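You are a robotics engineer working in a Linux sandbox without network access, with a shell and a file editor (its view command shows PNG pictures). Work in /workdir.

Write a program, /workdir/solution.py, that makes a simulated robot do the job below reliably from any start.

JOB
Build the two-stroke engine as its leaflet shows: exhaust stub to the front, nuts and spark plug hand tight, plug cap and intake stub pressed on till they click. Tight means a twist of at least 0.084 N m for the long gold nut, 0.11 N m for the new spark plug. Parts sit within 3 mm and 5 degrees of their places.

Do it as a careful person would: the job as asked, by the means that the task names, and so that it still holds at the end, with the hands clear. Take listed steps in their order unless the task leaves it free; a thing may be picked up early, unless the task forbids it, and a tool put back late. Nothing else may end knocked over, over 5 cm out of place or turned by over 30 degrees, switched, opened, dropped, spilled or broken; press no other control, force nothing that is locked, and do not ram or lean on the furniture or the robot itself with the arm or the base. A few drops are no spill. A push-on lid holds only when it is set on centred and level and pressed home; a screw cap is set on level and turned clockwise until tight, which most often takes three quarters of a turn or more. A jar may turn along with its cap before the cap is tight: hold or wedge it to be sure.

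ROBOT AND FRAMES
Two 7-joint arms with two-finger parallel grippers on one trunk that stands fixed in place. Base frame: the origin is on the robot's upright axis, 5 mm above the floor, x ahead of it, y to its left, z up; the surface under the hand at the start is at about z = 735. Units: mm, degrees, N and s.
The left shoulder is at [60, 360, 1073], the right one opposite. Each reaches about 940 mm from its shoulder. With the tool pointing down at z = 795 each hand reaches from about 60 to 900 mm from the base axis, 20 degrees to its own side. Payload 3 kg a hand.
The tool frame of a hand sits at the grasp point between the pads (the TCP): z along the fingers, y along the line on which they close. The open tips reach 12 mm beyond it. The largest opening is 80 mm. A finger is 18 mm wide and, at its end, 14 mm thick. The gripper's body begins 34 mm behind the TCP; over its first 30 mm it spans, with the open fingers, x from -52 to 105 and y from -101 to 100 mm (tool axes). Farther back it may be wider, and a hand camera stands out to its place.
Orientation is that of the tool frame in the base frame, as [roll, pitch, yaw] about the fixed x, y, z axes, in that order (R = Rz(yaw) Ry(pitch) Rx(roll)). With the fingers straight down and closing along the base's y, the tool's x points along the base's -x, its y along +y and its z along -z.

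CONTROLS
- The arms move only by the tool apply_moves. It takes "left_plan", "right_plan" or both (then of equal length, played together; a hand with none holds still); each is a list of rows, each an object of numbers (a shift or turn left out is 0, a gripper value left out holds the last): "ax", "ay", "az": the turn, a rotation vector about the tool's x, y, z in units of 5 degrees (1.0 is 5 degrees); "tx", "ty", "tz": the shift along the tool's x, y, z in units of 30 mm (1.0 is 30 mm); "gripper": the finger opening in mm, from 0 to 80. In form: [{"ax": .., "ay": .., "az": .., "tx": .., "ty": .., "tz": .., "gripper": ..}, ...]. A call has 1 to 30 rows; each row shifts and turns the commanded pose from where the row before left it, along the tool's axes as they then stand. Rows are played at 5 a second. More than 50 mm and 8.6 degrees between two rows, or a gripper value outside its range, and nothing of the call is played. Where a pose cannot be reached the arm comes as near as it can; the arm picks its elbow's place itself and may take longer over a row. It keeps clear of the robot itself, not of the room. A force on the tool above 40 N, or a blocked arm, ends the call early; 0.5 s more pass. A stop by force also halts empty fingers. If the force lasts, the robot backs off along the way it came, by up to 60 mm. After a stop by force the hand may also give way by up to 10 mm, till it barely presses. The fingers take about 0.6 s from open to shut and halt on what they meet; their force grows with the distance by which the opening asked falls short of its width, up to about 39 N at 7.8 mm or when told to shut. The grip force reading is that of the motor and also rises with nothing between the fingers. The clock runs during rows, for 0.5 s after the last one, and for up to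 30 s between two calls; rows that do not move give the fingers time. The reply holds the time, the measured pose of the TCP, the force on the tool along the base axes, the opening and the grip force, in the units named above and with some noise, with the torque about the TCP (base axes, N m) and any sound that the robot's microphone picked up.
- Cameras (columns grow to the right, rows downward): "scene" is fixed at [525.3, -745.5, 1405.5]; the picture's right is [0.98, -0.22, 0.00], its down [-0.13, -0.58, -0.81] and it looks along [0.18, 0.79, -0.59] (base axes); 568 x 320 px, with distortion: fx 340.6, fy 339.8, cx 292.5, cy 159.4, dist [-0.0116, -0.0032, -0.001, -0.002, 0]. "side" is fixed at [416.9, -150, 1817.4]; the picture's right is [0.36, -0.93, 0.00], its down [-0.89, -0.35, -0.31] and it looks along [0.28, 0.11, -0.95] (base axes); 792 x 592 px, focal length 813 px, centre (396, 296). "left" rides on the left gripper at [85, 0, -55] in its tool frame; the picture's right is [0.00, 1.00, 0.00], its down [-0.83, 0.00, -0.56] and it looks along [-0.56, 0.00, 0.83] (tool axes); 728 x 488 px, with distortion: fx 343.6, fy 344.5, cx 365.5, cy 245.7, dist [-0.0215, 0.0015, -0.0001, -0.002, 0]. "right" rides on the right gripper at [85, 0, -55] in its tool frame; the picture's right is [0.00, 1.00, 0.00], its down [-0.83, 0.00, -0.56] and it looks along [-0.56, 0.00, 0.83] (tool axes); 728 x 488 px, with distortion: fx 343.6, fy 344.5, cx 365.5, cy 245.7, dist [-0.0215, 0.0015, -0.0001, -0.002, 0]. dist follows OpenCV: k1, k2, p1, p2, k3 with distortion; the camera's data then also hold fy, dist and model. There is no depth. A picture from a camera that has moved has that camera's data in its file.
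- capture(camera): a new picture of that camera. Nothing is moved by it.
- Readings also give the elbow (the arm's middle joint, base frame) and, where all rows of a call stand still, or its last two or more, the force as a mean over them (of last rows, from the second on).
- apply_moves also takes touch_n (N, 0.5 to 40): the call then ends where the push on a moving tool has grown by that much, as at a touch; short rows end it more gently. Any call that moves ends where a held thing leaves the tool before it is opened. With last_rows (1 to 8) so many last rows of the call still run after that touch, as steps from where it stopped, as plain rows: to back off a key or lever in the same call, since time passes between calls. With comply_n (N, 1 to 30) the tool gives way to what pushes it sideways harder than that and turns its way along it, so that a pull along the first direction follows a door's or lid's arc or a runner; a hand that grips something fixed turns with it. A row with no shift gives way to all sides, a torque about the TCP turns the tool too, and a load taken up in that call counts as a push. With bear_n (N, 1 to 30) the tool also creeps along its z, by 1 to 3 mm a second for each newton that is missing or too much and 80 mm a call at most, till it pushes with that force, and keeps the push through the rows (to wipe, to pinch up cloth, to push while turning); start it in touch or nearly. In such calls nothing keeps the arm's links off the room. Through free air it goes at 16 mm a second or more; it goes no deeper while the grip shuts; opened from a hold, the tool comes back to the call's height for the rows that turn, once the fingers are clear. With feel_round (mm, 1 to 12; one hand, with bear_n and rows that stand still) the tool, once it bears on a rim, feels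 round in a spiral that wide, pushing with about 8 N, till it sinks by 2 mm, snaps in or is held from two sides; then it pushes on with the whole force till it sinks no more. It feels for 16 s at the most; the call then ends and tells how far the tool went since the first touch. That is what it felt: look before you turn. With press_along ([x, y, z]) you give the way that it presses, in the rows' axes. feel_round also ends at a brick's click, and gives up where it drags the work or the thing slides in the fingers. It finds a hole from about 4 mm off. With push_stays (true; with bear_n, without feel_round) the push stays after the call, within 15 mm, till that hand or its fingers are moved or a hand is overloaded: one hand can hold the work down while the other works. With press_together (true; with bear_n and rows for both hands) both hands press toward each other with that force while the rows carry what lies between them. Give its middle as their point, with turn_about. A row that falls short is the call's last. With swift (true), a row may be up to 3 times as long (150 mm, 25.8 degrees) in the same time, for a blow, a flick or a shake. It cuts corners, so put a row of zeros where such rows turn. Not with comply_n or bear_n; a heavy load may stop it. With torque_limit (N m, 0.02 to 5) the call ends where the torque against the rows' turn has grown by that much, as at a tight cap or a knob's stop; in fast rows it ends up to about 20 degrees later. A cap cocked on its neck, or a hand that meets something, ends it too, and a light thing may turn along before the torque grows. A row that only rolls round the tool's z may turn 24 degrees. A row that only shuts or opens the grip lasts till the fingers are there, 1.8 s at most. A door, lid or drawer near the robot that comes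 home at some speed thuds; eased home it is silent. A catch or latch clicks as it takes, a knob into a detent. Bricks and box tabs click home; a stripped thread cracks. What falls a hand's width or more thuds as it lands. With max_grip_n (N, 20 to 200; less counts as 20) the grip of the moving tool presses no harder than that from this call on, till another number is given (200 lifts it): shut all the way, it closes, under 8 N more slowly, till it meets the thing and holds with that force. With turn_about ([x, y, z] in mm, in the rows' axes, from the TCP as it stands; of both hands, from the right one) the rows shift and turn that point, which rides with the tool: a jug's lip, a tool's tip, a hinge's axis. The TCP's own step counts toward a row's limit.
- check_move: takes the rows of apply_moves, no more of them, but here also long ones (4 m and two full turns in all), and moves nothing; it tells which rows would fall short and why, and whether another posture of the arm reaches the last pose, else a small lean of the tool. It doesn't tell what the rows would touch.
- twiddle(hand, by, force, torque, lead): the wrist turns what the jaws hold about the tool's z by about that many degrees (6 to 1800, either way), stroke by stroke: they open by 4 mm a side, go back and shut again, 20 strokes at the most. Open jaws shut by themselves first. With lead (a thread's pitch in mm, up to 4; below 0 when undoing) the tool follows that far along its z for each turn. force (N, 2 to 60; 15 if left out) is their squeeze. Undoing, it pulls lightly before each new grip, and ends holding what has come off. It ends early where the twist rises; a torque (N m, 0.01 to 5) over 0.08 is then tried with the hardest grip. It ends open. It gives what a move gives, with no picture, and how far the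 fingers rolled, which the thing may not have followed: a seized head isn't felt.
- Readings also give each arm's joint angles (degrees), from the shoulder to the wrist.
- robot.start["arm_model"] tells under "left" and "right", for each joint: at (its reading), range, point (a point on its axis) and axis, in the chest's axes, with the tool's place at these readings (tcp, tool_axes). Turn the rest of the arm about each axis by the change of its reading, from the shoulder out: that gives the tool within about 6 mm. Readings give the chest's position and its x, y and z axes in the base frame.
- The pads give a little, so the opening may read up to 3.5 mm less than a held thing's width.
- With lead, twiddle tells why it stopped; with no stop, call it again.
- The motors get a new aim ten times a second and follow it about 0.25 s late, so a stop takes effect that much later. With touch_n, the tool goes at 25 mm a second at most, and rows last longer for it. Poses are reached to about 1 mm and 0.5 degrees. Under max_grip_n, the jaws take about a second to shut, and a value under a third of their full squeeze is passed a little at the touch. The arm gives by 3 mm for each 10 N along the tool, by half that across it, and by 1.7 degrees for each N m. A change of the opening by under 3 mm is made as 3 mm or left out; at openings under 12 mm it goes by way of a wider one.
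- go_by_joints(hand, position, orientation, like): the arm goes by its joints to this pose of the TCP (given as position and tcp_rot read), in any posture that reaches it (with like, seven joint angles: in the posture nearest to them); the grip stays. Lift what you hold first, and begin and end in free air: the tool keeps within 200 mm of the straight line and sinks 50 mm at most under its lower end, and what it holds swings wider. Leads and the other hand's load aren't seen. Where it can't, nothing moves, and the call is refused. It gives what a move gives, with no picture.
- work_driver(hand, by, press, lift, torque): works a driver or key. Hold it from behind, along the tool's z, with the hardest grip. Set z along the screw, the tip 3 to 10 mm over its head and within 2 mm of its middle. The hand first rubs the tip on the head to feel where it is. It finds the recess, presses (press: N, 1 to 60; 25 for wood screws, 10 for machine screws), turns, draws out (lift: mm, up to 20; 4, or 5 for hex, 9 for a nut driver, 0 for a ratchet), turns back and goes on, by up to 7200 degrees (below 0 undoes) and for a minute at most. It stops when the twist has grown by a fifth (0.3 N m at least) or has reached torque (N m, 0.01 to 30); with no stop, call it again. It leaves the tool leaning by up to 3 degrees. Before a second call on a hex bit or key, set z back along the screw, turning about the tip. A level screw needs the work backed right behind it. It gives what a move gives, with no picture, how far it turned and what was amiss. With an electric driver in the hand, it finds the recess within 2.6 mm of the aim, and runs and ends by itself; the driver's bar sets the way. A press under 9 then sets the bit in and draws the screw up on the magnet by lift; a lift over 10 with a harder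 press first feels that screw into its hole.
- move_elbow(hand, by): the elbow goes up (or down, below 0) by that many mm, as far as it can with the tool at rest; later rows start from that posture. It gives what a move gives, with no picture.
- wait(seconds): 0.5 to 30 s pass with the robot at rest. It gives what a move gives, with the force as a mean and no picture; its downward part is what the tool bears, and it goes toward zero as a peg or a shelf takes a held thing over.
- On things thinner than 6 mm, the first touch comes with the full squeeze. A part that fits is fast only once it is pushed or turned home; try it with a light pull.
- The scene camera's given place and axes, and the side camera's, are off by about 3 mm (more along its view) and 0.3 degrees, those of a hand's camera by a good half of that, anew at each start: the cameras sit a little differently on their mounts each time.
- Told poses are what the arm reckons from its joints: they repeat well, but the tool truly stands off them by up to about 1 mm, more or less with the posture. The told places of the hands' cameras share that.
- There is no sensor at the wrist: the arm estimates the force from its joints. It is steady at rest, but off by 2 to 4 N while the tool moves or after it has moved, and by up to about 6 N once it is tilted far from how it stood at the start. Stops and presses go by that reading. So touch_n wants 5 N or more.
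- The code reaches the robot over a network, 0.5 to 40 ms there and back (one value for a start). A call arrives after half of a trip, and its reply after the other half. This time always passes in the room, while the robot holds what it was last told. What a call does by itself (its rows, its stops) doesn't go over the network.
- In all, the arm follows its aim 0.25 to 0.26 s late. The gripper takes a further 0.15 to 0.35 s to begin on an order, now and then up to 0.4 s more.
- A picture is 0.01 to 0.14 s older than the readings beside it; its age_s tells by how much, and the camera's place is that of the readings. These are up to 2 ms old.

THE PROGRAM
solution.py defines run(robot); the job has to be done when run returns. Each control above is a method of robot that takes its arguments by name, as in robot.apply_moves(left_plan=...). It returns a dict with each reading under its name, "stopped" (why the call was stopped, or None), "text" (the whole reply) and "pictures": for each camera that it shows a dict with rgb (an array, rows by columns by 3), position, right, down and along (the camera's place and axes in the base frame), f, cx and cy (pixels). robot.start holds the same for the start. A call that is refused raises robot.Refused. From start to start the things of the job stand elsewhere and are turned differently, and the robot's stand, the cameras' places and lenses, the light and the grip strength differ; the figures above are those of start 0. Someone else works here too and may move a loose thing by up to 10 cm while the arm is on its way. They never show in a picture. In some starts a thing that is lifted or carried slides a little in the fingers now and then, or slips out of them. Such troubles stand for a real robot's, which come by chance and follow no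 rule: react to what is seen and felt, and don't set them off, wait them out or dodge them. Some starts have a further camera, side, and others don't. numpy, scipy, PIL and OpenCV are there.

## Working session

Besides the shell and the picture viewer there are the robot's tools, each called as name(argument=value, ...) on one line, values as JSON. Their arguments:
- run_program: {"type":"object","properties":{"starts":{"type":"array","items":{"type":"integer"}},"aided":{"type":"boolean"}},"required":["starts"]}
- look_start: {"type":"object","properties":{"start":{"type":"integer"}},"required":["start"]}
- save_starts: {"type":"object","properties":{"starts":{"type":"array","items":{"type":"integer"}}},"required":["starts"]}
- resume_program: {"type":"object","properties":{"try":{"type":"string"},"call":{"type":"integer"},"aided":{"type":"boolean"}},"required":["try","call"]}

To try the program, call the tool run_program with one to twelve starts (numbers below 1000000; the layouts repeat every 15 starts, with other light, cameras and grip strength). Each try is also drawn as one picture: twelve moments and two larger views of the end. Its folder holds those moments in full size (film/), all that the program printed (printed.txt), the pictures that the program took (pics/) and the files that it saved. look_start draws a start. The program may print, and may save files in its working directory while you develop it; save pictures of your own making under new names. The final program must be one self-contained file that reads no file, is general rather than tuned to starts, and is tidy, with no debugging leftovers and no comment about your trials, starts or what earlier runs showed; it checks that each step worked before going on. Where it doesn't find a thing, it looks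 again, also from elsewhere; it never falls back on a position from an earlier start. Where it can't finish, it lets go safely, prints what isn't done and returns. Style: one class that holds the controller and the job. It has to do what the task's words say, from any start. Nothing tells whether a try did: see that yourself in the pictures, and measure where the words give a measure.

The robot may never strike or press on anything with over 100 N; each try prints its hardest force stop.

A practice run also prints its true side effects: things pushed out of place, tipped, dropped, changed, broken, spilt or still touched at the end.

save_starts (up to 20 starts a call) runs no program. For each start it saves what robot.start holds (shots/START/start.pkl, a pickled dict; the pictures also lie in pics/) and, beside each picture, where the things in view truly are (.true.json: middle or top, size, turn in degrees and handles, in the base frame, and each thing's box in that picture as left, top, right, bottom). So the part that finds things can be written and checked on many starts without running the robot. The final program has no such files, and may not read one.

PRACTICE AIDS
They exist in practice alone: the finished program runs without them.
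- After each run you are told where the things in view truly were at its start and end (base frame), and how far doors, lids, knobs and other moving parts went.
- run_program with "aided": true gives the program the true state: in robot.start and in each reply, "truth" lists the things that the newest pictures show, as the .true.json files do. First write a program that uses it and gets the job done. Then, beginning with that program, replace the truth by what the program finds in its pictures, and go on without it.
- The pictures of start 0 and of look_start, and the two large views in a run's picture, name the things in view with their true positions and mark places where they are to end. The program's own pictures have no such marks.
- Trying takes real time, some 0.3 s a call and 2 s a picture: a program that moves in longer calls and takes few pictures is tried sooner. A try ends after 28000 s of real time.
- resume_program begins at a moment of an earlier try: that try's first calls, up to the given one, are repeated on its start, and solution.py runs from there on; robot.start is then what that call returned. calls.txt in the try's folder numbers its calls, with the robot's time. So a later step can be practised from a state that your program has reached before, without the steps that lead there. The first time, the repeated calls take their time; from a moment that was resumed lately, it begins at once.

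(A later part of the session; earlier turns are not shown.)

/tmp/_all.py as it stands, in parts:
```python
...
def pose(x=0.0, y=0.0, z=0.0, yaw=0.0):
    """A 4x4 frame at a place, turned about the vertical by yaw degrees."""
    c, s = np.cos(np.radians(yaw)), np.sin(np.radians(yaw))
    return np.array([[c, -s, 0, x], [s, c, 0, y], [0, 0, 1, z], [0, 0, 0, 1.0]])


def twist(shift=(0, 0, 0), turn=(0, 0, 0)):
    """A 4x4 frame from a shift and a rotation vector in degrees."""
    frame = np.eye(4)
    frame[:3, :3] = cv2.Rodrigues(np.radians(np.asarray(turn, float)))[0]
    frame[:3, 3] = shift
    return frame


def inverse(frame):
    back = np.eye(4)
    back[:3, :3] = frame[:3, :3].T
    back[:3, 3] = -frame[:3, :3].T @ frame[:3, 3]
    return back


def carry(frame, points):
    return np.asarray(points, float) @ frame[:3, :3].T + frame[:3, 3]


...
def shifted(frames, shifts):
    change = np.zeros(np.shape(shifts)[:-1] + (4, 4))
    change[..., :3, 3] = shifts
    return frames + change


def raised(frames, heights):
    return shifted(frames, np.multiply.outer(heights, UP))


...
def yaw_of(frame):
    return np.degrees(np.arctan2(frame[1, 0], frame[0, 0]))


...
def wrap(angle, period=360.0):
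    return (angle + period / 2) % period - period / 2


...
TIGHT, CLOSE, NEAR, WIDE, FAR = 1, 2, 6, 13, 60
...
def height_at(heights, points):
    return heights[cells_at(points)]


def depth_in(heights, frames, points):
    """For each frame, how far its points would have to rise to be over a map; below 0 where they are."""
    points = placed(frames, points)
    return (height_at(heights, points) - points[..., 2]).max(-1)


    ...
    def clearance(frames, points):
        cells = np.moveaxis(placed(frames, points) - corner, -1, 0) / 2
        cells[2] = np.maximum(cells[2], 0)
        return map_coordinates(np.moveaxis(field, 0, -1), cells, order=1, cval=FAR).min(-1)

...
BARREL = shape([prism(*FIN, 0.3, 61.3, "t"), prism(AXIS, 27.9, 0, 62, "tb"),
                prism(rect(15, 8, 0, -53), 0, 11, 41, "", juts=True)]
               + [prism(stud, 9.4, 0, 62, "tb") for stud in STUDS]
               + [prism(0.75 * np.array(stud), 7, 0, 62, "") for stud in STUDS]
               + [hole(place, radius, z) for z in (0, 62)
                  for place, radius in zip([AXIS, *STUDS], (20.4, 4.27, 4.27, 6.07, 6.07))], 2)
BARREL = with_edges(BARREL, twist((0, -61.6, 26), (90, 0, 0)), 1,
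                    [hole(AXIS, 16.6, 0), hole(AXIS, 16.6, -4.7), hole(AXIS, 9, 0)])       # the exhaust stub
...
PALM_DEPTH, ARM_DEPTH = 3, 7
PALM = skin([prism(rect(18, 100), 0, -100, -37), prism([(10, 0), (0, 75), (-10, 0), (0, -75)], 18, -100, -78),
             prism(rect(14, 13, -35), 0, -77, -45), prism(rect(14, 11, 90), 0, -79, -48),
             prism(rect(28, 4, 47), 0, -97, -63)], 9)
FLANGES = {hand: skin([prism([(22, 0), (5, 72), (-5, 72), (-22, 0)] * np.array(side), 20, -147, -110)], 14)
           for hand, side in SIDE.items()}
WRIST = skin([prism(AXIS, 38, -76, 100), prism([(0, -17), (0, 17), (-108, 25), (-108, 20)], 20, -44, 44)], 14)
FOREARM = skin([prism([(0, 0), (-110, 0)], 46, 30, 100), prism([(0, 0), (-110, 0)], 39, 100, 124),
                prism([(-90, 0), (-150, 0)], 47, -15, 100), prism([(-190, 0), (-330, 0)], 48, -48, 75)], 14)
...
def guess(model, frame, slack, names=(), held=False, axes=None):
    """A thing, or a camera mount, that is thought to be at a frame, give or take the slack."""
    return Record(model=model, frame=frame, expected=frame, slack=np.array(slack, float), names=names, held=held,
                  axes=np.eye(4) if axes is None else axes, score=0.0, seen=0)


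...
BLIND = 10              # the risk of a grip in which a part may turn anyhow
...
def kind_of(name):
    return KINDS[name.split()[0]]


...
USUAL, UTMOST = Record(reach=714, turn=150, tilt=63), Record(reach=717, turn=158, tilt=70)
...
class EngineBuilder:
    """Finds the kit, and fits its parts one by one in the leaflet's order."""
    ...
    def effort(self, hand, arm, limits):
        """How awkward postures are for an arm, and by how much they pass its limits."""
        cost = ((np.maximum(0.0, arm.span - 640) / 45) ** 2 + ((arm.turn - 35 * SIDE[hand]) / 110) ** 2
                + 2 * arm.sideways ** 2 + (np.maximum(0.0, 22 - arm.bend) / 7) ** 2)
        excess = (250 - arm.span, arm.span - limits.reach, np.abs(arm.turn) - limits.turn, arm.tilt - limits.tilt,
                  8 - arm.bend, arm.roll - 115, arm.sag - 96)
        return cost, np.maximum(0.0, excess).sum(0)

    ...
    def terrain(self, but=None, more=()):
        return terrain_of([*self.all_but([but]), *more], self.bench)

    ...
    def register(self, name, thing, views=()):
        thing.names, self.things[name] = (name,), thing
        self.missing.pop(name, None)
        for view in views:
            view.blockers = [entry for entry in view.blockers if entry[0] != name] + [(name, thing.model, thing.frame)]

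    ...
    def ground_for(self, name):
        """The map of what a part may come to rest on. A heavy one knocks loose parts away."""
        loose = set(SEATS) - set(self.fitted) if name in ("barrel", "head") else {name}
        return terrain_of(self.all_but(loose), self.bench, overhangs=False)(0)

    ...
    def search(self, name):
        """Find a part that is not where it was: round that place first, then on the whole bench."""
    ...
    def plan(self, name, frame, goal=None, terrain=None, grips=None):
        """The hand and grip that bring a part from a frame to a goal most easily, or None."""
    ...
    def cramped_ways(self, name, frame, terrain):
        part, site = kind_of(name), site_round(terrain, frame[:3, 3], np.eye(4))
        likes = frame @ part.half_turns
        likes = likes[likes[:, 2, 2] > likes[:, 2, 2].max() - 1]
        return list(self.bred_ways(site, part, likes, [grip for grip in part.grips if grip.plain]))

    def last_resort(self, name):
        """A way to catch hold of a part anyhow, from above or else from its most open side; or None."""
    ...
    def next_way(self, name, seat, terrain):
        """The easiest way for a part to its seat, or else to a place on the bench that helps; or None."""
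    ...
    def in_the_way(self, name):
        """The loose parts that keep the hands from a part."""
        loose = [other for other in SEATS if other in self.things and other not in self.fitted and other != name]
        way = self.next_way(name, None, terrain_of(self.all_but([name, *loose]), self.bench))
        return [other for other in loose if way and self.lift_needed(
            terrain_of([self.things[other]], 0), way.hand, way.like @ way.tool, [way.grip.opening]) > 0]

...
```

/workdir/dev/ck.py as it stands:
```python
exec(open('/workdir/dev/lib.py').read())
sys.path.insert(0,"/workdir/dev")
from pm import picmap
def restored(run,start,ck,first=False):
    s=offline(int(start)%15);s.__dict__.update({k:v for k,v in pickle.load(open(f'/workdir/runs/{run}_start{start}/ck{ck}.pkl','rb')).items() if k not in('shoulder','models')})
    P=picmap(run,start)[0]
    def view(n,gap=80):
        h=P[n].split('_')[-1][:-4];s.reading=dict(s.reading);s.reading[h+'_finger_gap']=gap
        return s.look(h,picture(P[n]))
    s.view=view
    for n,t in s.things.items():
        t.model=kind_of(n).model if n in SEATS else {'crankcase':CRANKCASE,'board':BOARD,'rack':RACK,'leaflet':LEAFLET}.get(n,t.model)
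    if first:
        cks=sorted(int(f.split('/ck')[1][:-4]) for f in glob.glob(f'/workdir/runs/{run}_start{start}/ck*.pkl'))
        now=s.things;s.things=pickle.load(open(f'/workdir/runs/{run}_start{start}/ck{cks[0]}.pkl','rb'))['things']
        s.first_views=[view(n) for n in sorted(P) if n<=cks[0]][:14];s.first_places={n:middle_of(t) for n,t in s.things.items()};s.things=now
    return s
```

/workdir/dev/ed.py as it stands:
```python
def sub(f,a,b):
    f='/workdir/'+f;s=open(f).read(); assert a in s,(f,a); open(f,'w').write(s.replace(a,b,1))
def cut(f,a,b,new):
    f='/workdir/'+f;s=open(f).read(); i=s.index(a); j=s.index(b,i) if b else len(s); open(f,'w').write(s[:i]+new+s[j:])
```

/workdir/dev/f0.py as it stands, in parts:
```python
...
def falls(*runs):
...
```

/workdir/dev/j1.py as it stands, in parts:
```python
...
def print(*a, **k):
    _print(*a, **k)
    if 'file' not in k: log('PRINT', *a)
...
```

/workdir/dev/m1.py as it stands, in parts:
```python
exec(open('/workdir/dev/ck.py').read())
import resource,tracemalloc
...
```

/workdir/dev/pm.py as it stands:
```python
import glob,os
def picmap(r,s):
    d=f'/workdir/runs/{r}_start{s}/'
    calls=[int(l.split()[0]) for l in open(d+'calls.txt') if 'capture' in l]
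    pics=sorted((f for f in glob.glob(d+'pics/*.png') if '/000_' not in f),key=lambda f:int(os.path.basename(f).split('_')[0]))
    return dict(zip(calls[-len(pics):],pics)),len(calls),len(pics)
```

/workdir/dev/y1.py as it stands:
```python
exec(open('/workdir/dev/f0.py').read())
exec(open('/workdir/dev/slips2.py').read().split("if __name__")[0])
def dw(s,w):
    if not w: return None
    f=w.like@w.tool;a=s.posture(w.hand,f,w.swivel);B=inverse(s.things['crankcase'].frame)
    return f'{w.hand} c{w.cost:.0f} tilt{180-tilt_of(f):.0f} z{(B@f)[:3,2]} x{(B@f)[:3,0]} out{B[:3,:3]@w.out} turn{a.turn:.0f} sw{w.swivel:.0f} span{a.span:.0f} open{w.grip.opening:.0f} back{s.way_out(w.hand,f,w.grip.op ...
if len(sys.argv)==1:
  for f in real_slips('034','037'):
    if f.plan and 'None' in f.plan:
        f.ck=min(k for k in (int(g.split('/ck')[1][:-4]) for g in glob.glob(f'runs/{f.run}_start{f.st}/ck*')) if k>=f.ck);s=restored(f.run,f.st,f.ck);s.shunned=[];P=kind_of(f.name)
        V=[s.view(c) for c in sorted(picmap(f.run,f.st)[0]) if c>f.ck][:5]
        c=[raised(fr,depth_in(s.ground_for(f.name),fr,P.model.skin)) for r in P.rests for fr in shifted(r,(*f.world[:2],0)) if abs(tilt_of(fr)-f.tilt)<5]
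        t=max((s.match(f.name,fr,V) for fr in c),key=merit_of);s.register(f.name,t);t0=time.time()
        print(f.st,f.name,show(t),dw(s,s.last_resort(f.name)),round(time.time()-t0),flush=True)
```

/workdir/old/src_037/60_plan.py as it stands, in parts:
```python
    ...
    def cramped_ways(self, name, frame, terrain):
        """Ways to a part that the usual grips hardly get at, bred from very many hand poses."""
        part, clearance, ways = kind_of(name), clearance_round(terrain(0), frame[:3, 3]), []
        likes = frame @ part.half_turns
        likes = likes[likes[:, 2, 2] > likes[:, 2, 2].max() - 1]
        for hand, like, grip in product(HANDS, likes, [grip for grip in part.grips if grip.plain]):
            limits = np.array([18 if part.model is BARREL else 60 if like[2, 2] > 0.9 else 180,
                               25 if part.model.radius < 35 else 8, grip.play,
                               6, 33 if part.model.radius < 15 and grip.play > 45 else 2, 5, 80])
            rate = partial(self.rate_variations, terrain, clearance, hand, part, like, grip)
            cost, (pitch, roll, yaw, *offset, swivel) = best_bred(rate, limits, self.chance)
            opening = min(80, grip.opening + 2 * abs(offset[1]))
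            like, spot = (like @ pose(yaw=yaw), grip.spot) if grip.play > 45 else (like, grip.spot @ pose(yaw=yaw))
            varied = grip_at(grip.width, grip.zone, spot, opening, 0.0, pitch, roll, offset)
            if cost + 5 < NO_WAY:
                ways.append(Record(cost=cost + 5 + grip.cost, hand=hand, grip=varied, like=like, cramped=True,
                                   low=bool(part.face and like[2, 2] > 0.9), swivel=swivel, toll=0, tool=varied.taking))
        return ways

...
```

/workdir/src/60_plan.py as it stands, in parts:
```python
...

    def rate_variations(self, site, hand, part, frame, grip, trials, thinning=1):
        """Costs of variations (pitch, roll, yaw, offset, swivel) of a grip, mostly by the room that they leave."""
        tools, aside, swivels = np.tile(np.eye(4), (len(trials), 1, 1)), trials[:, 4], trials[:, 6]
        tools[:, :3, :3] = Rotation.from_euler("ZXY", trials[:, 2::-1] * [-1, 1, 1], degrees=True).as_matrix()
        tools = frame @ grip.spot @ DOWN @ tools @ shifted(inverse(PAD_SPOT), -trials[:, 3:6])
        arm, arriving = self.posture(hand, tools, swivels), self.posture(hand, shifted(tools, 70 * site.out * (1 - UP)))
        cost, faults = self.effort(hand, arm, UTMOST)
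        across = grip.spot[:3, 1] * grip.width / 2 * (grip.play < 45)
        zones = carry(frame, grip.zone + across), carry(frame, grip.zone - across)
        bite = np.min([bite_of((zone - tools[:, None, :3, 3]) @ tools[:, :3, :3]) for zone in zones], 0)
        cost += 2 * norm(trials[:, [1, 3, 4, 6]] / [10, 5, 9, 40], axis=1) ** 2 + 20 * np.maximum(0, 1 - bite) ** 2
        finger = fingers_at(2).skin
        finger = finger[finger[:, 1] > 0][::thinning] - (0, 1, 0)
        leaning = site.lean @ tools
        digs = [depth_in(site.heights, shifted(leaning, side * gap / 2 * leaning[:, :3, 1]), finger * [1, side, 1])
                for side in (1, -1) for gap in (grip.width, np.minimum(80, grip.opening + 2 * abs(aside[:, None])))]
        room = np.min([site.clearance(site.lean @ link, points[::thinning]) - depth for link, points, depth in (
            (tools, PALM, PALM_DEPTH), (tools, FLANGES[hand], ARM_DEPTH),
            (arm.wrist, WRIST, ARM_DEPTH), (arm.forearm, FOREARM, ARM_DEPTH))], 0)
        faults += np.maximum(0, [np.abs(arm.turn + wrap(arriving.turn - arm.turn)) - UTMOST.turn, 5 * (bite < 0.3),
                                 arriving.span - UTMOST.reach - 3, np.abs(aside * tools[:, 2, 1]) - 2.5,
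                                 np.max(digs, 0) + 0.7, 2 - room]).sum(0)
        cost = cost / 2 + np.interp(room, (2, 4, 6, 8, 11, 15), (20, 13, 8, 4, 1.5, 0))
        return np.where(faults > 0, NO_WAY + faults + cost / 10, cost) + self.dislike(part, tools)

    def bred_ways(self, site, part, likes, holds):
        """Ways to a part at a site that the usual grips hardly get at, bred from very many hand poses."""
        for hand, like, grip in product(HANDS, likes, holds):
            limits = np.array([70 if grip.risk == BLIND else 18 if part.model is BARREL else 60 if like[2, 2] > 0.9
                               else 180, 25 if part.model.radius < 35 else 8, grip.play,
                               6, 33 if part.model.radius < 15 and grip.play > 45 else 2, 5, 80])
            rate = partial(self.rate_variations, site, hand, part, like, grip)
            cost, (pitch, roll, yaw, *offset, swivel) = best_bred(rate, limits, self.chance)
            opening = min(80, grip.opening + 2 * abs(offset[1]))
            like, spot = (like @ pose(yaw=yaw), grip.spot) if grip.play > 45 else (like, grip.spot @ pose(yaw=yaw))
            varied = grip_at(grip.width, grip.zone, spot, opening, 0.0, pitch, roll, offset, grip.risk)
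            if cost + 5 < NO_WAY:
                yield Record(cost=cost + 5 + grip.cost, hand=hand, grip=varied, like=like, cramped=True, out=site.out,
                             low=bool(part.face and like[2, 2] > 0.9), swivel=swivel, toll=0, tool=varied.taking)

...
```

```bash
cd /workdir; export OMP_NUM_THREADS=1; cat > dev/y2.py <<'E'
import sys;A=sys.argv[1:];sys.argv.append('x')
exec(open('/workdir/dev/y1.py').read())
import inspect,textwrap
src=textwrap.dedent(inspect.getsource(EngineBuilder.rate_variations))
src=src.replace('def rate_variations','def why').replace("    cost = cost / 2 +","    return dict(eff=self.effort(hand,arm,UTMOST)[1],tilt=arm.tilt,span=arm.span,turn=arm.turn,bend=arm.bend,roll=arm.roll,sag=arm.sag,bite=bite,digs=np.ravel(digs),room=np.ravel([site.clearance(site.lean @ link, points) - depth for link, points, depth in ((tools, PALM, PALM_DEPTH), (tools, FLANGES[hand], ARM_DEPTH),(arm.wrist, WRIST, ARM_DEPTH), (arm.forearm, FOREARM, ARM_DEPTH))]),z=(inverse(self.things['crankcase'].frame)@tools[0])[:3,2],x=(inverse(self.things['crankcase'].frame)@tools[0])[:3,0])\n    cost = cost / 2 +")
exec(src)
old=best_bred;R=[]
def best_bred(rate,limits,chance):
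    c,b=old(rate,limits,chance);R.append((c,rate.args[0].out,rate.args[1],b,why(s,*rate.args,b[None])));return c,b
if A[0]=='212': s=restored('037','212',451);n='nut 1';fr=pose(631.23,54.75,745.15,-2.55)
else:
    s=restored('034','206',737);n='reed';fr=min(kind_of(n).rests[1],key=lambda f:abs(wrap(yaw_of(f)-39)));fr=shifted(fr,np.array([831.22,-166.24,747.32])-fr[:3,3])
s.shunned=[];s.register(n,guess(kind_of(n).model,fr,[1]*6));print(dw(s,s.last_resort(n)))
np.set_printoptions(precision=1)
B=inverse(s.things['crankcase'].frame)[:3,:3];print(s.things['crankcase'].frame[:3,3],yaw_of(s.things['crankcase'].frame))
for k in (0,1):
  for c,o,h,b,w in sorted([r for r in R if (r[1][2]<.99)==k],key=lambda r:r[0])[:3]: print(round(c,1),B@o,h,b,' '.join(f'{k}{v}' for k,v in w.items()))
E
python3 dev/y2.py 212 & python3 dev/y2.py 206 > /tmp/o; wait; cat /tmp/o
```

```text
None
[675.6  84.  737. ] -76.49579582651765
185.6 [-0. -0.  1.] left [-40.4 -24.1  13.   -4.4   0.4   4.5 -34.8] eff[0.] tilt[45.9] span[566.7] turn[148.5] bend[71.1] roll[99.3] sag[56.5] bite[0.3] digs[125.6 123.    8.   10.6] room[-9. 20. 20. 20.] z[-0.3  0.7 -0.7] x[-0.3 -0.8 -0.6]
191.3 [-0. -0.  1.] left [58.4 20.5 15.4  3.6  2.   5.  -7.2] eff[0.] tilt[60.6] span[550.6] turn[-9.9] bend[58.8] roll[101.1] sag[46.9] bite[0.2] digs[  7.4  10.2 126.3 123.5] room[-8.9 -9.1  0.3 20. ] z[-0.2  0.8 -0.5] x[0.3 0.5 0.8]
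198.9 [-0. -0.  1.] right [ 63.2 -16.6  11.8   5.1  -2.    4.  -41.3] eff[0.] tilt[64.4] span[591.2] turn[-22.5] bend[17.6] roll[114.] sag[64.6] bite[0.4] digs[  1.9  -0.4 135.8 138.1] room[-10.3   9.1   8.8  20. ] z[ 0.2  0.9 -0.4] x[-0.2  0.5  0.9]
61.0 [ 0.5 -0.5  0.7] left [ 55.    0.6  23.4   0.6  -2.    4.8 -14.9] eff[0.] tilt[55.] span[546.7] turn[8.] bend[56.8] roll[106.2] sag[46.9] bite[0.4] digs[1.3 1.2 0.6 0.8] room[-9.6 10.4 12.3 20. ] z[-0.1  0.8 -0.6] x[-0.1  0.6  0.8]
62.3 [ 0.5 -0.5  0.7] left [ 58.    4.7 -30.    0.9   2.    4.7  62.9] eff[0.] tilt[58.1] span[533.] turn[-39.] bend[16.1] roll[1.3] sag[78.1] bite[0.3] digs[ 3.4  4.4  0.5 -0.3] room[-7.4  3.1  4.6 13.5] z[-0.3  0.8 -0.5] x[-0.1  0.5  0.8]
64.7 [ 0.5 -0.5  0.7] left [-30.9  21.7  -3.5  -5.7  -2.    5.  -51.3] eff[0.] tilt[37.1] span[546.6] turn[-153.7] bend[68.4] roll[111.6] sag[65.3] bite[0.4] digs[ 3.2  4.6  6.9 15.6] room[ 2. 20. 20. 20.] z[-0.1  0.6 -0.8] x[ 0.7 -0.5 -0.5]
None
[ 680.4 -177.9  745.2] -104.05389532888863
49.1 [-0. -0.  1.] right [ 32.3  -8.9  10.3  -6.    1.9   5.  -78. ] eff[0.] tilt[33.4] span[712.7] turn[73.4] bend[64.5] roll[48.7] sag[96.] bite[0.9] digs[ -8.3 -12.9  -4.7  -0.1] room[ 1.9 20.   1.3  1.3] z[ 0.4  0.4 -0.8] x[0.4 0.7 0.5]
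53.5 [-0. -0.  1.] right [-27.6  11.3  18.3   4.9  -0.1   5.  -78.9] eff[0.] tilt[29.7] span[710.3] turn[-95.] bend[64.4] roll[54.2] sag[95.6] bite[0.9] digs[ -3.8   1.6  -8.5 -13.9] room[ 5.3 -1.3 -1.3 -1.2] z[ 0.4  0.3 -0.9] x[-0.3 -0.8 -0.5]
57.7 [-0. -0.  1.] right [ 25.8 -19.  -29.   -4.8   0.4   5.  -78.6] eff[0.] tilt[31.6] span[712.1] turn[97.2] bend[64.7] roll[51.4] sag[96.] bite[0.7] digs[ -9.2 -18.5  -1.5   7.8] room[ 8. 20.  1.  1.] z[ 0.4  0.3 -0.9] x[0.1 0.9 0.4]
51.7 [-0.4 -0.1  0.9] right [ 28.2  -8.1  14.6  -5.3   2.    5.  -80. ] eff[0.] tilt[29.3] span[708.7] turn[81.5] bend[63.2] roll[56.5] sag[96.] bite[0.9] digs[ -8.6 -13.2  -4.9  -0.4] room[ 1.4 20.  -1.6 -1.2] z[ 0.4  0.3 -0.9] x[0.4 0.8 0.5]
54.9 [-0.4 -0.1  0.9] right [-27.1  12.2  20.5   5.8   1.1   5.  -80. ] eff[0.] tilt[29.5] span[709.6] turn[-92.] bend[64.4] roll[55.7] sag[96.] bite[0.7] digs[ -4.2   2.6  -9.8 -16.6] room[ 4.6  0.4 -1.7 -1.7] z[ 0.4  0.3 -0.9] x[-0.3 -0.8 -0.4]
58.4 [-0.4 -0.1  0.9] right [ 24.6 -14.1 -29.9  -5.9   1.8   5.  -79.8] eff[0.] tilt[28.1] span[707.3] turn[99.2] bend[62.2] roll[58.2] sag[95.8] bite[0.7] digs[ -9.7 -17.5  -2.8   5. ] room[ 7.5 20.  -2.7 -1.7] z[ 0.3  0.3 -0.9] x[0.2 0.9 0.4]
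```

```bash
cd /workdir; export OMP_NUM_THREADS=1; cat > dev/y3.py <<'E'
import sys;A=sys.argv[1:];sys.argv.append('x')
exec(open('/workdir/dev/y1.py').read())
from multiprocessing import Pool
def job(f):
  try:
    s=restored(f.run,f.st,f.ck);n=f.name;P=kind_of(n);T=np.array(f.true[0]);s.shunned=[]
    fr=pose(yaw=f.true[1])@twist(turn=(0,f.true[2],0));fr=shifted(fr,T-carry(fr,P.model.middle))
    if n in('barrel','head'): return ''
    s.register(n,guess(P.model,fr,[1]*6))
    near={k:np.round(carry(inverse(s.things[k].frame),T)) for k in ('crankcase','board','rack')};k=min(near,key=lambda k:norm(near[k]))
    if height_at(s.terrain(n)(FAR),T)<s.bench+1 and near['crankcase'][1]<0: return '.'
    w=s.next_way(n,None,s.terrain(n))
    if w: return ','
    return f'\n{f.id} {k} {near[k]} t{f.true[2]} {s.in_the_way(n)} {dw(s,s.last_resort(n))}\n'
  except Exception as e: return f.id+repr(e)
with Pool(2) as p:
    for r in p.imap(job,[f for f in falls('029','030','033') if f.true],1): print(r,end='',flush=True)
E
timeout 3000 python3 dev/y3.py > /tmp/y3.txt 2>&1 & sleep 570; cat /tmp/y3.txt
```

```text
,
dowel 29:1:197 crankcase [65. 35. 15.] t0 [] None
,washer 29:1:272AttributeError("'types.SimpleNamespace' object has no attribute 'jutting'")green 29:1:320AttributeError("'types.SimpleNamespace' object has no attribute 'jutting'"),reed 29:13:242AttributeError("'types.SimpleNamespace' object has no attribute 'jutting'")dowel 29:13:268AttributeError("'types.SimpleNamespace' object has no attribute 'jutting'")nut 29:13:425AttributeError("'types.SimpleNamespace' object has no attribute 'jutting'")washer 29:13:481AttributeError("'types.SimpleNamespace' object has no attribute 'jutting'")copper 29:13:505AttributeError("'types.SimpleNamespace' object has no attribute 'jutting'")dowel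 29:13:538AttributeError("'types.SimpleNamespace' object has no attribute 'jutting'"),reed 29:14:163AttributeError("'types.SimpleNamespace' object has no attribute 'jutting'")dowel 29:14:226AttributeError("'types.SimpleNamespace' object has no attribute 'jutting'")nut 29:14:261AttributeError("'types.SimpleNamespace' object has no attribute 'jutting'")copper 29:14:318AttributeError("'types.SimpleNamespace' object has no attribute 'jutting'")dowel 29:14:351AttributeError("'types.SimpleNamespace' object has no attribute 'jutting'")
plug 29:2:74 board [-119.  -29.   10.] t90 [] right c16 tilt19 z[-0.32  0.01 -0.95] x[-0.95  0.01  0.32] out[-0. -0.  1.] turn-131 sw10 span626 open65 back70
nut 29:2:253AttributeError("'types.SimpleNamespace' object has no attribute 'jutting'")copper 29:2:282AttributeError("'types.SimpleNamespace' object has no attribute 'jutting'")dowel 29:2:316AttributeError("'types.SimpleNamespace' object has no attribute 'jutting'")
plug 29:3:60 crankcase [ 27.  14. 103.] t90 [] None
dowel 29:3:158AttributeError("'types.SimpleNamespace' object has no attribute 'jutting'")nut 29:3:186AttributeError("'types.SimpleNamespace' object has no attribute 'jutting'")washer 29:3:234AttributeError("'types.SimpleNamespace' object has no attribute 'jutting'")green 29:3:258AttributeError("'types.SimpleNamespace' object has no attribute 'jutting'"),reed 29:5:132AttributeError("'types.SimpleNamespace' object has no attribute 'jutting'")nut 29:5:191AttributeError("'types.SimpleNamespace' object has no attribute 'jutting'")washer 29:5:246AttributeError("'types.SimpleNamespace' object has no attribute 'jutting'")green 29:5:289AttributeError("'types.SimpleNamespace' object has no attribute 'jutting'")dowel 29:5:318AttributeError("'types.SimpleNamespace' object has no attribute 'jutting'"),reed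 29:6:179AttributeError("'types.SimpleNamespace' object has no attribute 'jutting'")dowel 29:6:245AttributeError("'types.SimpleNamespace' object has no attribute 'jutting'")nut 29:6:308AttributeError("'types.SimpleNamespace' object has no attribute 'jutting'")washer 29:6:366AttributeError("'types.SimpleNamespace' object has no attribute 'jutting'")washer 29:6:391AttributeError("'types.SimpleNamespace' object has no attribute 'jutting'")green 29:6:422AttributeError("'types.SimpleNamespace' object has no attribute 'jutting'")dowel 29:6:455AttributeError("'types.SimpleNamespace' object has no attribute 'jutting'"),reed 29:7:190AttributeError("'types.SimpleNamespace' object has no attribute 'jutting'")dowel 29:7:258AttributeError("'types.SimpleNamespace' object has no attribute 'jutting'")nut 29:7:308AttributeError("'types.SimpleNamespace' object has no attribute 'jutting'")washer 29:7:359AttributeError("'types.SimpleNamespace' object has no attribute 'jutting'")green 29:7:419AttributeError("'types.SimpleNamespace' object has no attribute 'jutting'")dowel 29:7:452AttributeError("'types.SimpleNamespace' object has no attribute 'jutting'"),reed 29:8:176AttributeError("'types.SimpleNamespace' object has no attribute 'jutting'")dowel 29:8:265AttributeError("'types.SimpleNamespace' object has no attribute 'jutting'")nut 29:8:380AttributeError("'types.SimpleNamespace' object has no attribute 'jutting'")washer 29:8:434AttributeError("'types.SimpleNamespace' object has no attribute 'jutting'")copper 29:8:472AttributeError("'types.SimpleNamespace' object has no attribute 'jutting'")dowel 29:8:503AttributeError("'types.SimpleNamespace' object has no attribute 'jutting'"),reed 29:9:190AttributeError("'types.SimpleNamespace' object has no attribute 'jutting'")dowel 29:9:277AttributeError("'types.SimpleNamespace'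 object has no attribute 'jutting'")nut 29:9:338AttributeError("'types.SimpleNamespace' object has no attribute 'jutting'")nut 29:9:356AttributeError("'types.SimpleNamespace' object has no attribute 'jutting'")washer 29:9:415AttributeError("'types.SimpleNamespace' object has no attribute 'jutting'")green 29:9:474AttributeError("'types.SimpleNamespace' object has no attribute 'jutting'"),.,
green 30:0:278 crankcase [ -27. -139.    0.] t180 [] None
,,,..,,washer 30:1:557AttributeError("'types.SimpleNamespace' object has no attribute 'jutting'")nut 30:1:610AttributeError("'types.SimpleNamespace' object has no attribute 'jutting'")reed 30:1:664AttributeError("'types.SimpleNamespace' object has no attribute 'jutting'").,,,,,,,,,,
```

```bash
cd /workdir; export OMP_NUM_THREADS=1; pkill -f y3.py; python3 - <<'E'
exec(open('dev/ed.py').read())
sub('dev/ck.py',"    if first:","    for t in s.things.values(): t.model.jutting=getattr(t.model,'jutting',[False]*99)\n    if first:")
sub('dev/y3.py',"if n in('barrel','head'): return ''","if n in('barrel','head','green','copper'): return ''")
E
timeout 3000 python3 dev/y3.py > /tmp/y3.txt 2>&1; cat /tmp/y3.txt
```

```text
Still running in the background as job /tmp/bash_jobs.1000/b016ef52e014 (pid 12163).
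```

```bash
cat /tmp/y3.txt | grep -v '^$'
```

```text
,
dowel 29:1:197 crankcase [65. 35. 15.] t0 [] None
,,,,
dowel 29:13:268 crankcase [ 48. -71.   4.] t90 [] right c21 tilt46 z[ 0.06  0.71 -0.7 ] x[0.07 0.7  0.71] out[-0. -0.  1.] turn-5 sw-1 span532 open28 back70
,
washer 29:13:481 crankcase [ 8. 81.  2.] t0 [] None
,,.,,,
plug 29:2:74 board [-119.  -29.   10.] t90 [] right c16 tilt19 z[-0.32  0.01 -0.95] x[-0.95  0.01  0.32] out[-0. -0.  1.] turn-131 sw10 span626 open65 back70
,,
plug 29:3:60 crankcase [ 27.  14. 103.] t90 [] None
,,
washer 29:3:234 crankcase [108. -55.  10.] t0 [] None
,,,
washer 29:5:246 crankcase [78.  2. 45.] t0 [] None
dowel 29:5:318 crankcase [-10.  49.  16.] t180 [] None
,,.
nut 29:6:308 board [-118.  -85.    6.] t90 [] None
,,.,,,,,
dowel 29:7:452 crankcase [-54. -27.  12.] t90 [] None
,,,,,,,.,,,,,.,,,,..,,,,.,,,,,,,,,,
```

```bash
cd /workdir; export OMP_NUM_THREADS=1; pkill -f y3.py; python3 - <<'E'
exec(open('dev/ed.py').read())
cut('src/60_plan.py',"            limits = np.array([70 if","            rate = partial",'''            limits = np.array([18 if part.model is BARREL else 60 if like[2, 2] > 0.9 else 180,
                               25 if part.model.radius < 35 else 8, grip.play,
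                               6, 33 if part.model.radius < 15 and grip.play > 45 else 2, 5, 80])
            if grip.risk == BLIND:
                limits = np.array([70, 25, grip.play, 8, 41 - grip.opening / 2, 7, 85])
''')
sub('dev/y3.py',"if f.true],1)","if f.true and re.search(A[0],f.id)],1)")
sub('dev/y3.py',"    w=s.next_way(n,None,s.terrain(n))\n    if w: return ','\n","")
sub('dev/y3.py',"{s.in_the_way(n)} ","")
E
python3 dev/y2.py 212 & python3 dev/y2.py 206 > /tmp/o; wait; cat /tmp/o;  python3 dev/y3.py "1:197|13:481|3:60|3:234|5:318|6:308|7:452" | grep -v '^$'
```

```text
None
[675.6  84.  737. ] -76.49579582651765
183.2 [-0. -0.  1.] left [ 37.8  10.4  11.4   5.3 -30.    5.7  81.8] eff[0.] tilt[39.] span[566.3] turn[-118.1] bend[34.4] roll[78.6] sag[94.9] bite[0.1] digs[  9.1  14.4   4.8 125.7] room[ 4.1 20.  20.  20. ] z[-0.1  0.6 -0.8] x[0.1 0.8 0.6]
185.6 [-0. -0.  1.] left [-33.4 -25.   10.5  -7.6   1.5   6.9 -11.6] eff[0.] tilt[40.9] span[570.5] turn[140.6] bend[52.9] roll[75.7] sag[46.7] bite[0.] digs[122.9 120.7   5.7   8. ] room[-6. 20. 20. 20.] z[-0.3  0.6 -0.8] x[-0.3 -0.8 -0.5]
189.6 [-0. -0.  1.] right [ 35.1  16.1  17.2   5.  -20.    4.4  26.1] eff[4.9] tilt[38.2] span[597.4] turn[19.5] bend[8.9] roll[119.9] sag[58.7] bite[0.3] digs[ 11.1  18.3  91.5 124.6] room[-0.8 20.  20.  20. ] z[-0.3  0.6 -0.8] x[0.1 0.8 0.6]
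54.6 [ 0.5 -0.5  0.7] left [ 60.5  -5.   23.2  -0.7 -30.    4.1  39.2] eff[0.] tilt[60.6] span[561.9] turn[16.8] bend[21.7] roll[73.2] sag[60.4] bite[0.5] digs[-4.5 -3.   1.4  2.9] room[-0.5  1.2  2.7 20. ] z[-0.1  0.9 -0.5] x[-0.2  0.5  0.9]
59.4 [ 0.5 -0.5  0.7] left [ 60.5  -3.5 -30.   -0.4 -20.8   4.2   4.7] eff[0.] tilt[60.5] span[570.3] turn[15.2] bend[50.4] roll[90.3] sag[48.8] bite[0.3] digs[2.8 6.2 2.4 2.9] room[-2.5  0.4  3.1 20. ] z[-0.2  0.8 -0.5] x[-0.2  0.5  0.9]
61.0 [ 0.5 -0.5  0.7] right [ 42.6   3.9   5.7   7.6 -30.    7.   -7.3] eff[0.] tilt[42.8] span[583.8] turn[-9.1] bend[11.9] roll[114.7] sag[48.2] bite[0.] digs[-0.2  0.   0.7  2.3] room[-1.5 20.  20.  20. ] z[ 0.   0.7 -0.7] x[0.1 0.7 0.7]
right c43 tilt34 z[ 0.43  0.35 -0.83] x[0.4  0.75 0.52] out[-0. -0.  1.] turn75 sw-78 span713 open66 back73
[ 680.4 -177.9  745.2] -104.05389532888863
28.2 [-0. -0.  1.] right [ 32.2 -10.2  11.3  -5.6   0.4   6.7 -77.6] eff[0.] tilt[33.6] span[712.8] turn[74.5] bend[65.2] roll[47.8] sag[95.7] bite[0.7] digs[ -9.9 -14.9  -5.7  -0.8] room[ 2.2 20.   2.3  2.3] z[ 0.4  0.4 -0.8] x[0.4 0.7 0.5]
50.6 [-0. -0.  1.] right [-27.1   7.8  19.7   4.8  -8.3   6.9 -80.2] eff[0.] tilt[28.1] span[707.1] turn[-92.5] bend[61.2] roll[59.3] sag[96.] bite[0.7] digs[ -5.4  -0.7  -8.6 -13.4] room[ 9.  -0.7 -0.5 -0.6] z[ 0.3  0.4 -0.9] x[-0.3 -0.8 -0.5]
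53.7 [-0. -0.  1.] right [-23.5   8.2 -30.   -1.3  -7.6   7.  -82.2] eff[0.3] tilt[24.8] span[698.] turn[-76.8] bend[59.3] roll[68.2] sag[96.3] bite[0.6] digs[ -3.3   1.7  -6.6 -11.6] room[10.7  5.5 -1.   4.7] z[ 0.2  0.3 -0.9] x[-0.2 -0.9 -0.4]
49.1 [-0.4 -0.1  0.9] right [ 28.1  -6.8  16.   -2.7   8.    7.  -79.9] eff[0.] tilt[28.9] span[707.5] turn[82.8] bend[61.5] roll[57.7] sag[96.] bite[0.7] digs[ -8.3 -12.9  -5.3  -0.7] room[ 1.6 20.   0.8  1.9] z[ 0.3  0.4 -0.9] x[0.4 0.8 0.5]
50.7 [-0.4 -0.1  0.9] right [-23.7   6.1  20.6   0.1  -7.8   7.  -80.6] eff[0.] tilt[24.5] span[704.4] turn[-88.9] bend[61.7] roll[64.3] sag[95.7] bite[0.7] digs[ -4.7  -0.8  -7.4 -11.7] room[ 9.4 -0.5 -0.9 -0.2] z[ 0.3  0.3 -0.9] x[-0.4 -0.8 -0.4]
53.8 [-0.4 -0.1  0.9] right [-25.8   8.1 -30.    3.6  -7.8   7.  -81.8] eff[0.3] tilt[26.9] span[696.4] turn[-77.3] bend[56.6] roll[66.8] sag[96.3] bite[0.6] digs[ -5.3   0.2  -8.8 -14.3] room[ 5.1  2.9 -2.7  6.1] z[ 0.2  0.4 -0.9] x[-0.2 -0.9 -0.4]
dowel 29:1:197 crankcase [65. 35. 15.] t0 None
washer 29:13:481 crankcase [ 8. 81.  2.] t0 None
plug 29:3:60 crankcase [ 27.  14. 103.] t90 right c21 tilt60 z[-0.83 -0.24 -0.5 ] x[-0.45 -0.23  0.86] out[-0. -0.  1.] turn-87 sw10 span579 open80 back70
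washer 29:3:234 crankcase [108. -55.  10.] t0 left c22 tilt37 z[-0.56  0.24 -0.79] x[-0.79  0.13  0.6 ] out[-0. -0.  1.] turn-2 sw16 span680 open30 back70
dowel 29:5:318 crankcase [-10.  49.  16.] t180 None
nut 29:6:308 board [-118.  -85.    6.] t90 None
dowel 29:7:452 crankcase [-54. -27.  12.] t90 None
washer 30:13:481 crankcase [ 31. -78.   1.] t0 None
.
nut 33:13:607 board [-74. -93.  22.] t0 right c15 tilt2 z[ 0.03 -0.03 -1.  ] x[ 0.66 -0.75  0.04] out[-0. -0.  1.] turn-36 sw0 span487 open22 back70
```

```bash
cd /workdir; export OMP_NUM_THREADS=1; cat > dev/y4.py <<'E'
import sys;A=sys.argv[1:];sys.argv.append('x')
exec(open('/workdir/dev/y1.py').read())
from multiprocessing import Pool
def job(a):
    n,x,y=a;s=restored('037','212',451);P=kind_of(n);s.shunned=[];s.things.pop('reed');s.things.pop(n,0)
    yaw=(x*7+y*13)%180
    fr=s.things['crankcase'].frame@pose(x,y,0,yaw)@twist(turn=(0,90*(n[0]!='w'),0))@twist(-P.model.middle)
    fr=raised(fr,depth_in(s.ground_for(n),fr,P.model.skin)+0.6*(n[0]=='w'))
    s.register(n,guess(P.model,fr,[1]*6));t0=time.time()
    w=s.plan(n,fr) or min(s.cramped_ways(n,fr,s.terrain(n)),key=cost_of,default=None)
    if w: return f'{a} {yaw} c{w.cost:.0f}'
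    return f'{a} {yaw} LAST {dw(s,s.last_resort(n))} {time.time()-t0:.0f}s'
with Pool(2) as p:
    for r in p.imap(job,list(product(A,(-60,-30,0,30,60,90),(-51,-70,-85))),1): print(r,flush=True)
E
timeout 3000 python3 dev/y4.py "washer 4" "nut 1" > /tmp/y4.txt 2>&1; cat /tmp/y4.txt
```

```text
('washer 4', -60, -51) 177 c9
('washer 4', -60, -70) 110 c4
('washer 4', -60, -85) 95 c5
('washer 4', -30, -51) 27 LAST None 52s
('washer 4', -30, -70) 140 c11
('washer 4', -30, -85) 125 c13
('washer 4', 0, -51) 57 c1
('washer 4', 0, -70) 170 c27
('washer 4', 0, -85) 155 c20
('washer 4', 30, -51) 87 c1
('washer 4', 30, -70) 20 LAST None 81s
('washer 4', 30, -85) 5 c7
('washer 4', 60, -51) 117 c13
('washer 4', 60, -70) 50 c5
('washer 4', 60, -85) 35 c5
('washer 4', 90, -51) 147 c15
('washer 4', 90, -70) 80 c3
('washer 4', 90, -85) 65 c3
('nut 1', -60, -51) 177 c14
('nut 1', -60, -70) 110 c9
('nut 1', -60, -85) 95 c8
('nut 1', -30, -51) 27 c12
('nut 1', -30, -70) 140 c18
('nut 1', -30, -85) 125 c10
('nut 1', 0, -51) 57 c5
('nut 1', 0, -70) 170 LAST right c31 tilt28 z[ 0.09  0.47 -0.88] x[-0.18 -0.86 -0.47] out[ 0.02 -0.74  0.67] turn-143 sw3 span573 open62 back70 126s
('nut 1', 0, -85) 155 c19
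('nut 1', 30, -51) 87 c6
('nut 1', 30, -70) 20 c26
('nut 1', 30, -85) 5 c11
('nut 1', 60, -51) 117 c11
('nut 1', 60, -70) 50 c8
('nut 1', 60, -85) 35 c6
('nut 1', 90, -51) 147 c9
('nut 1', 90, -70) 80 c8
('nut 1', 90, -85) 65 c7
```

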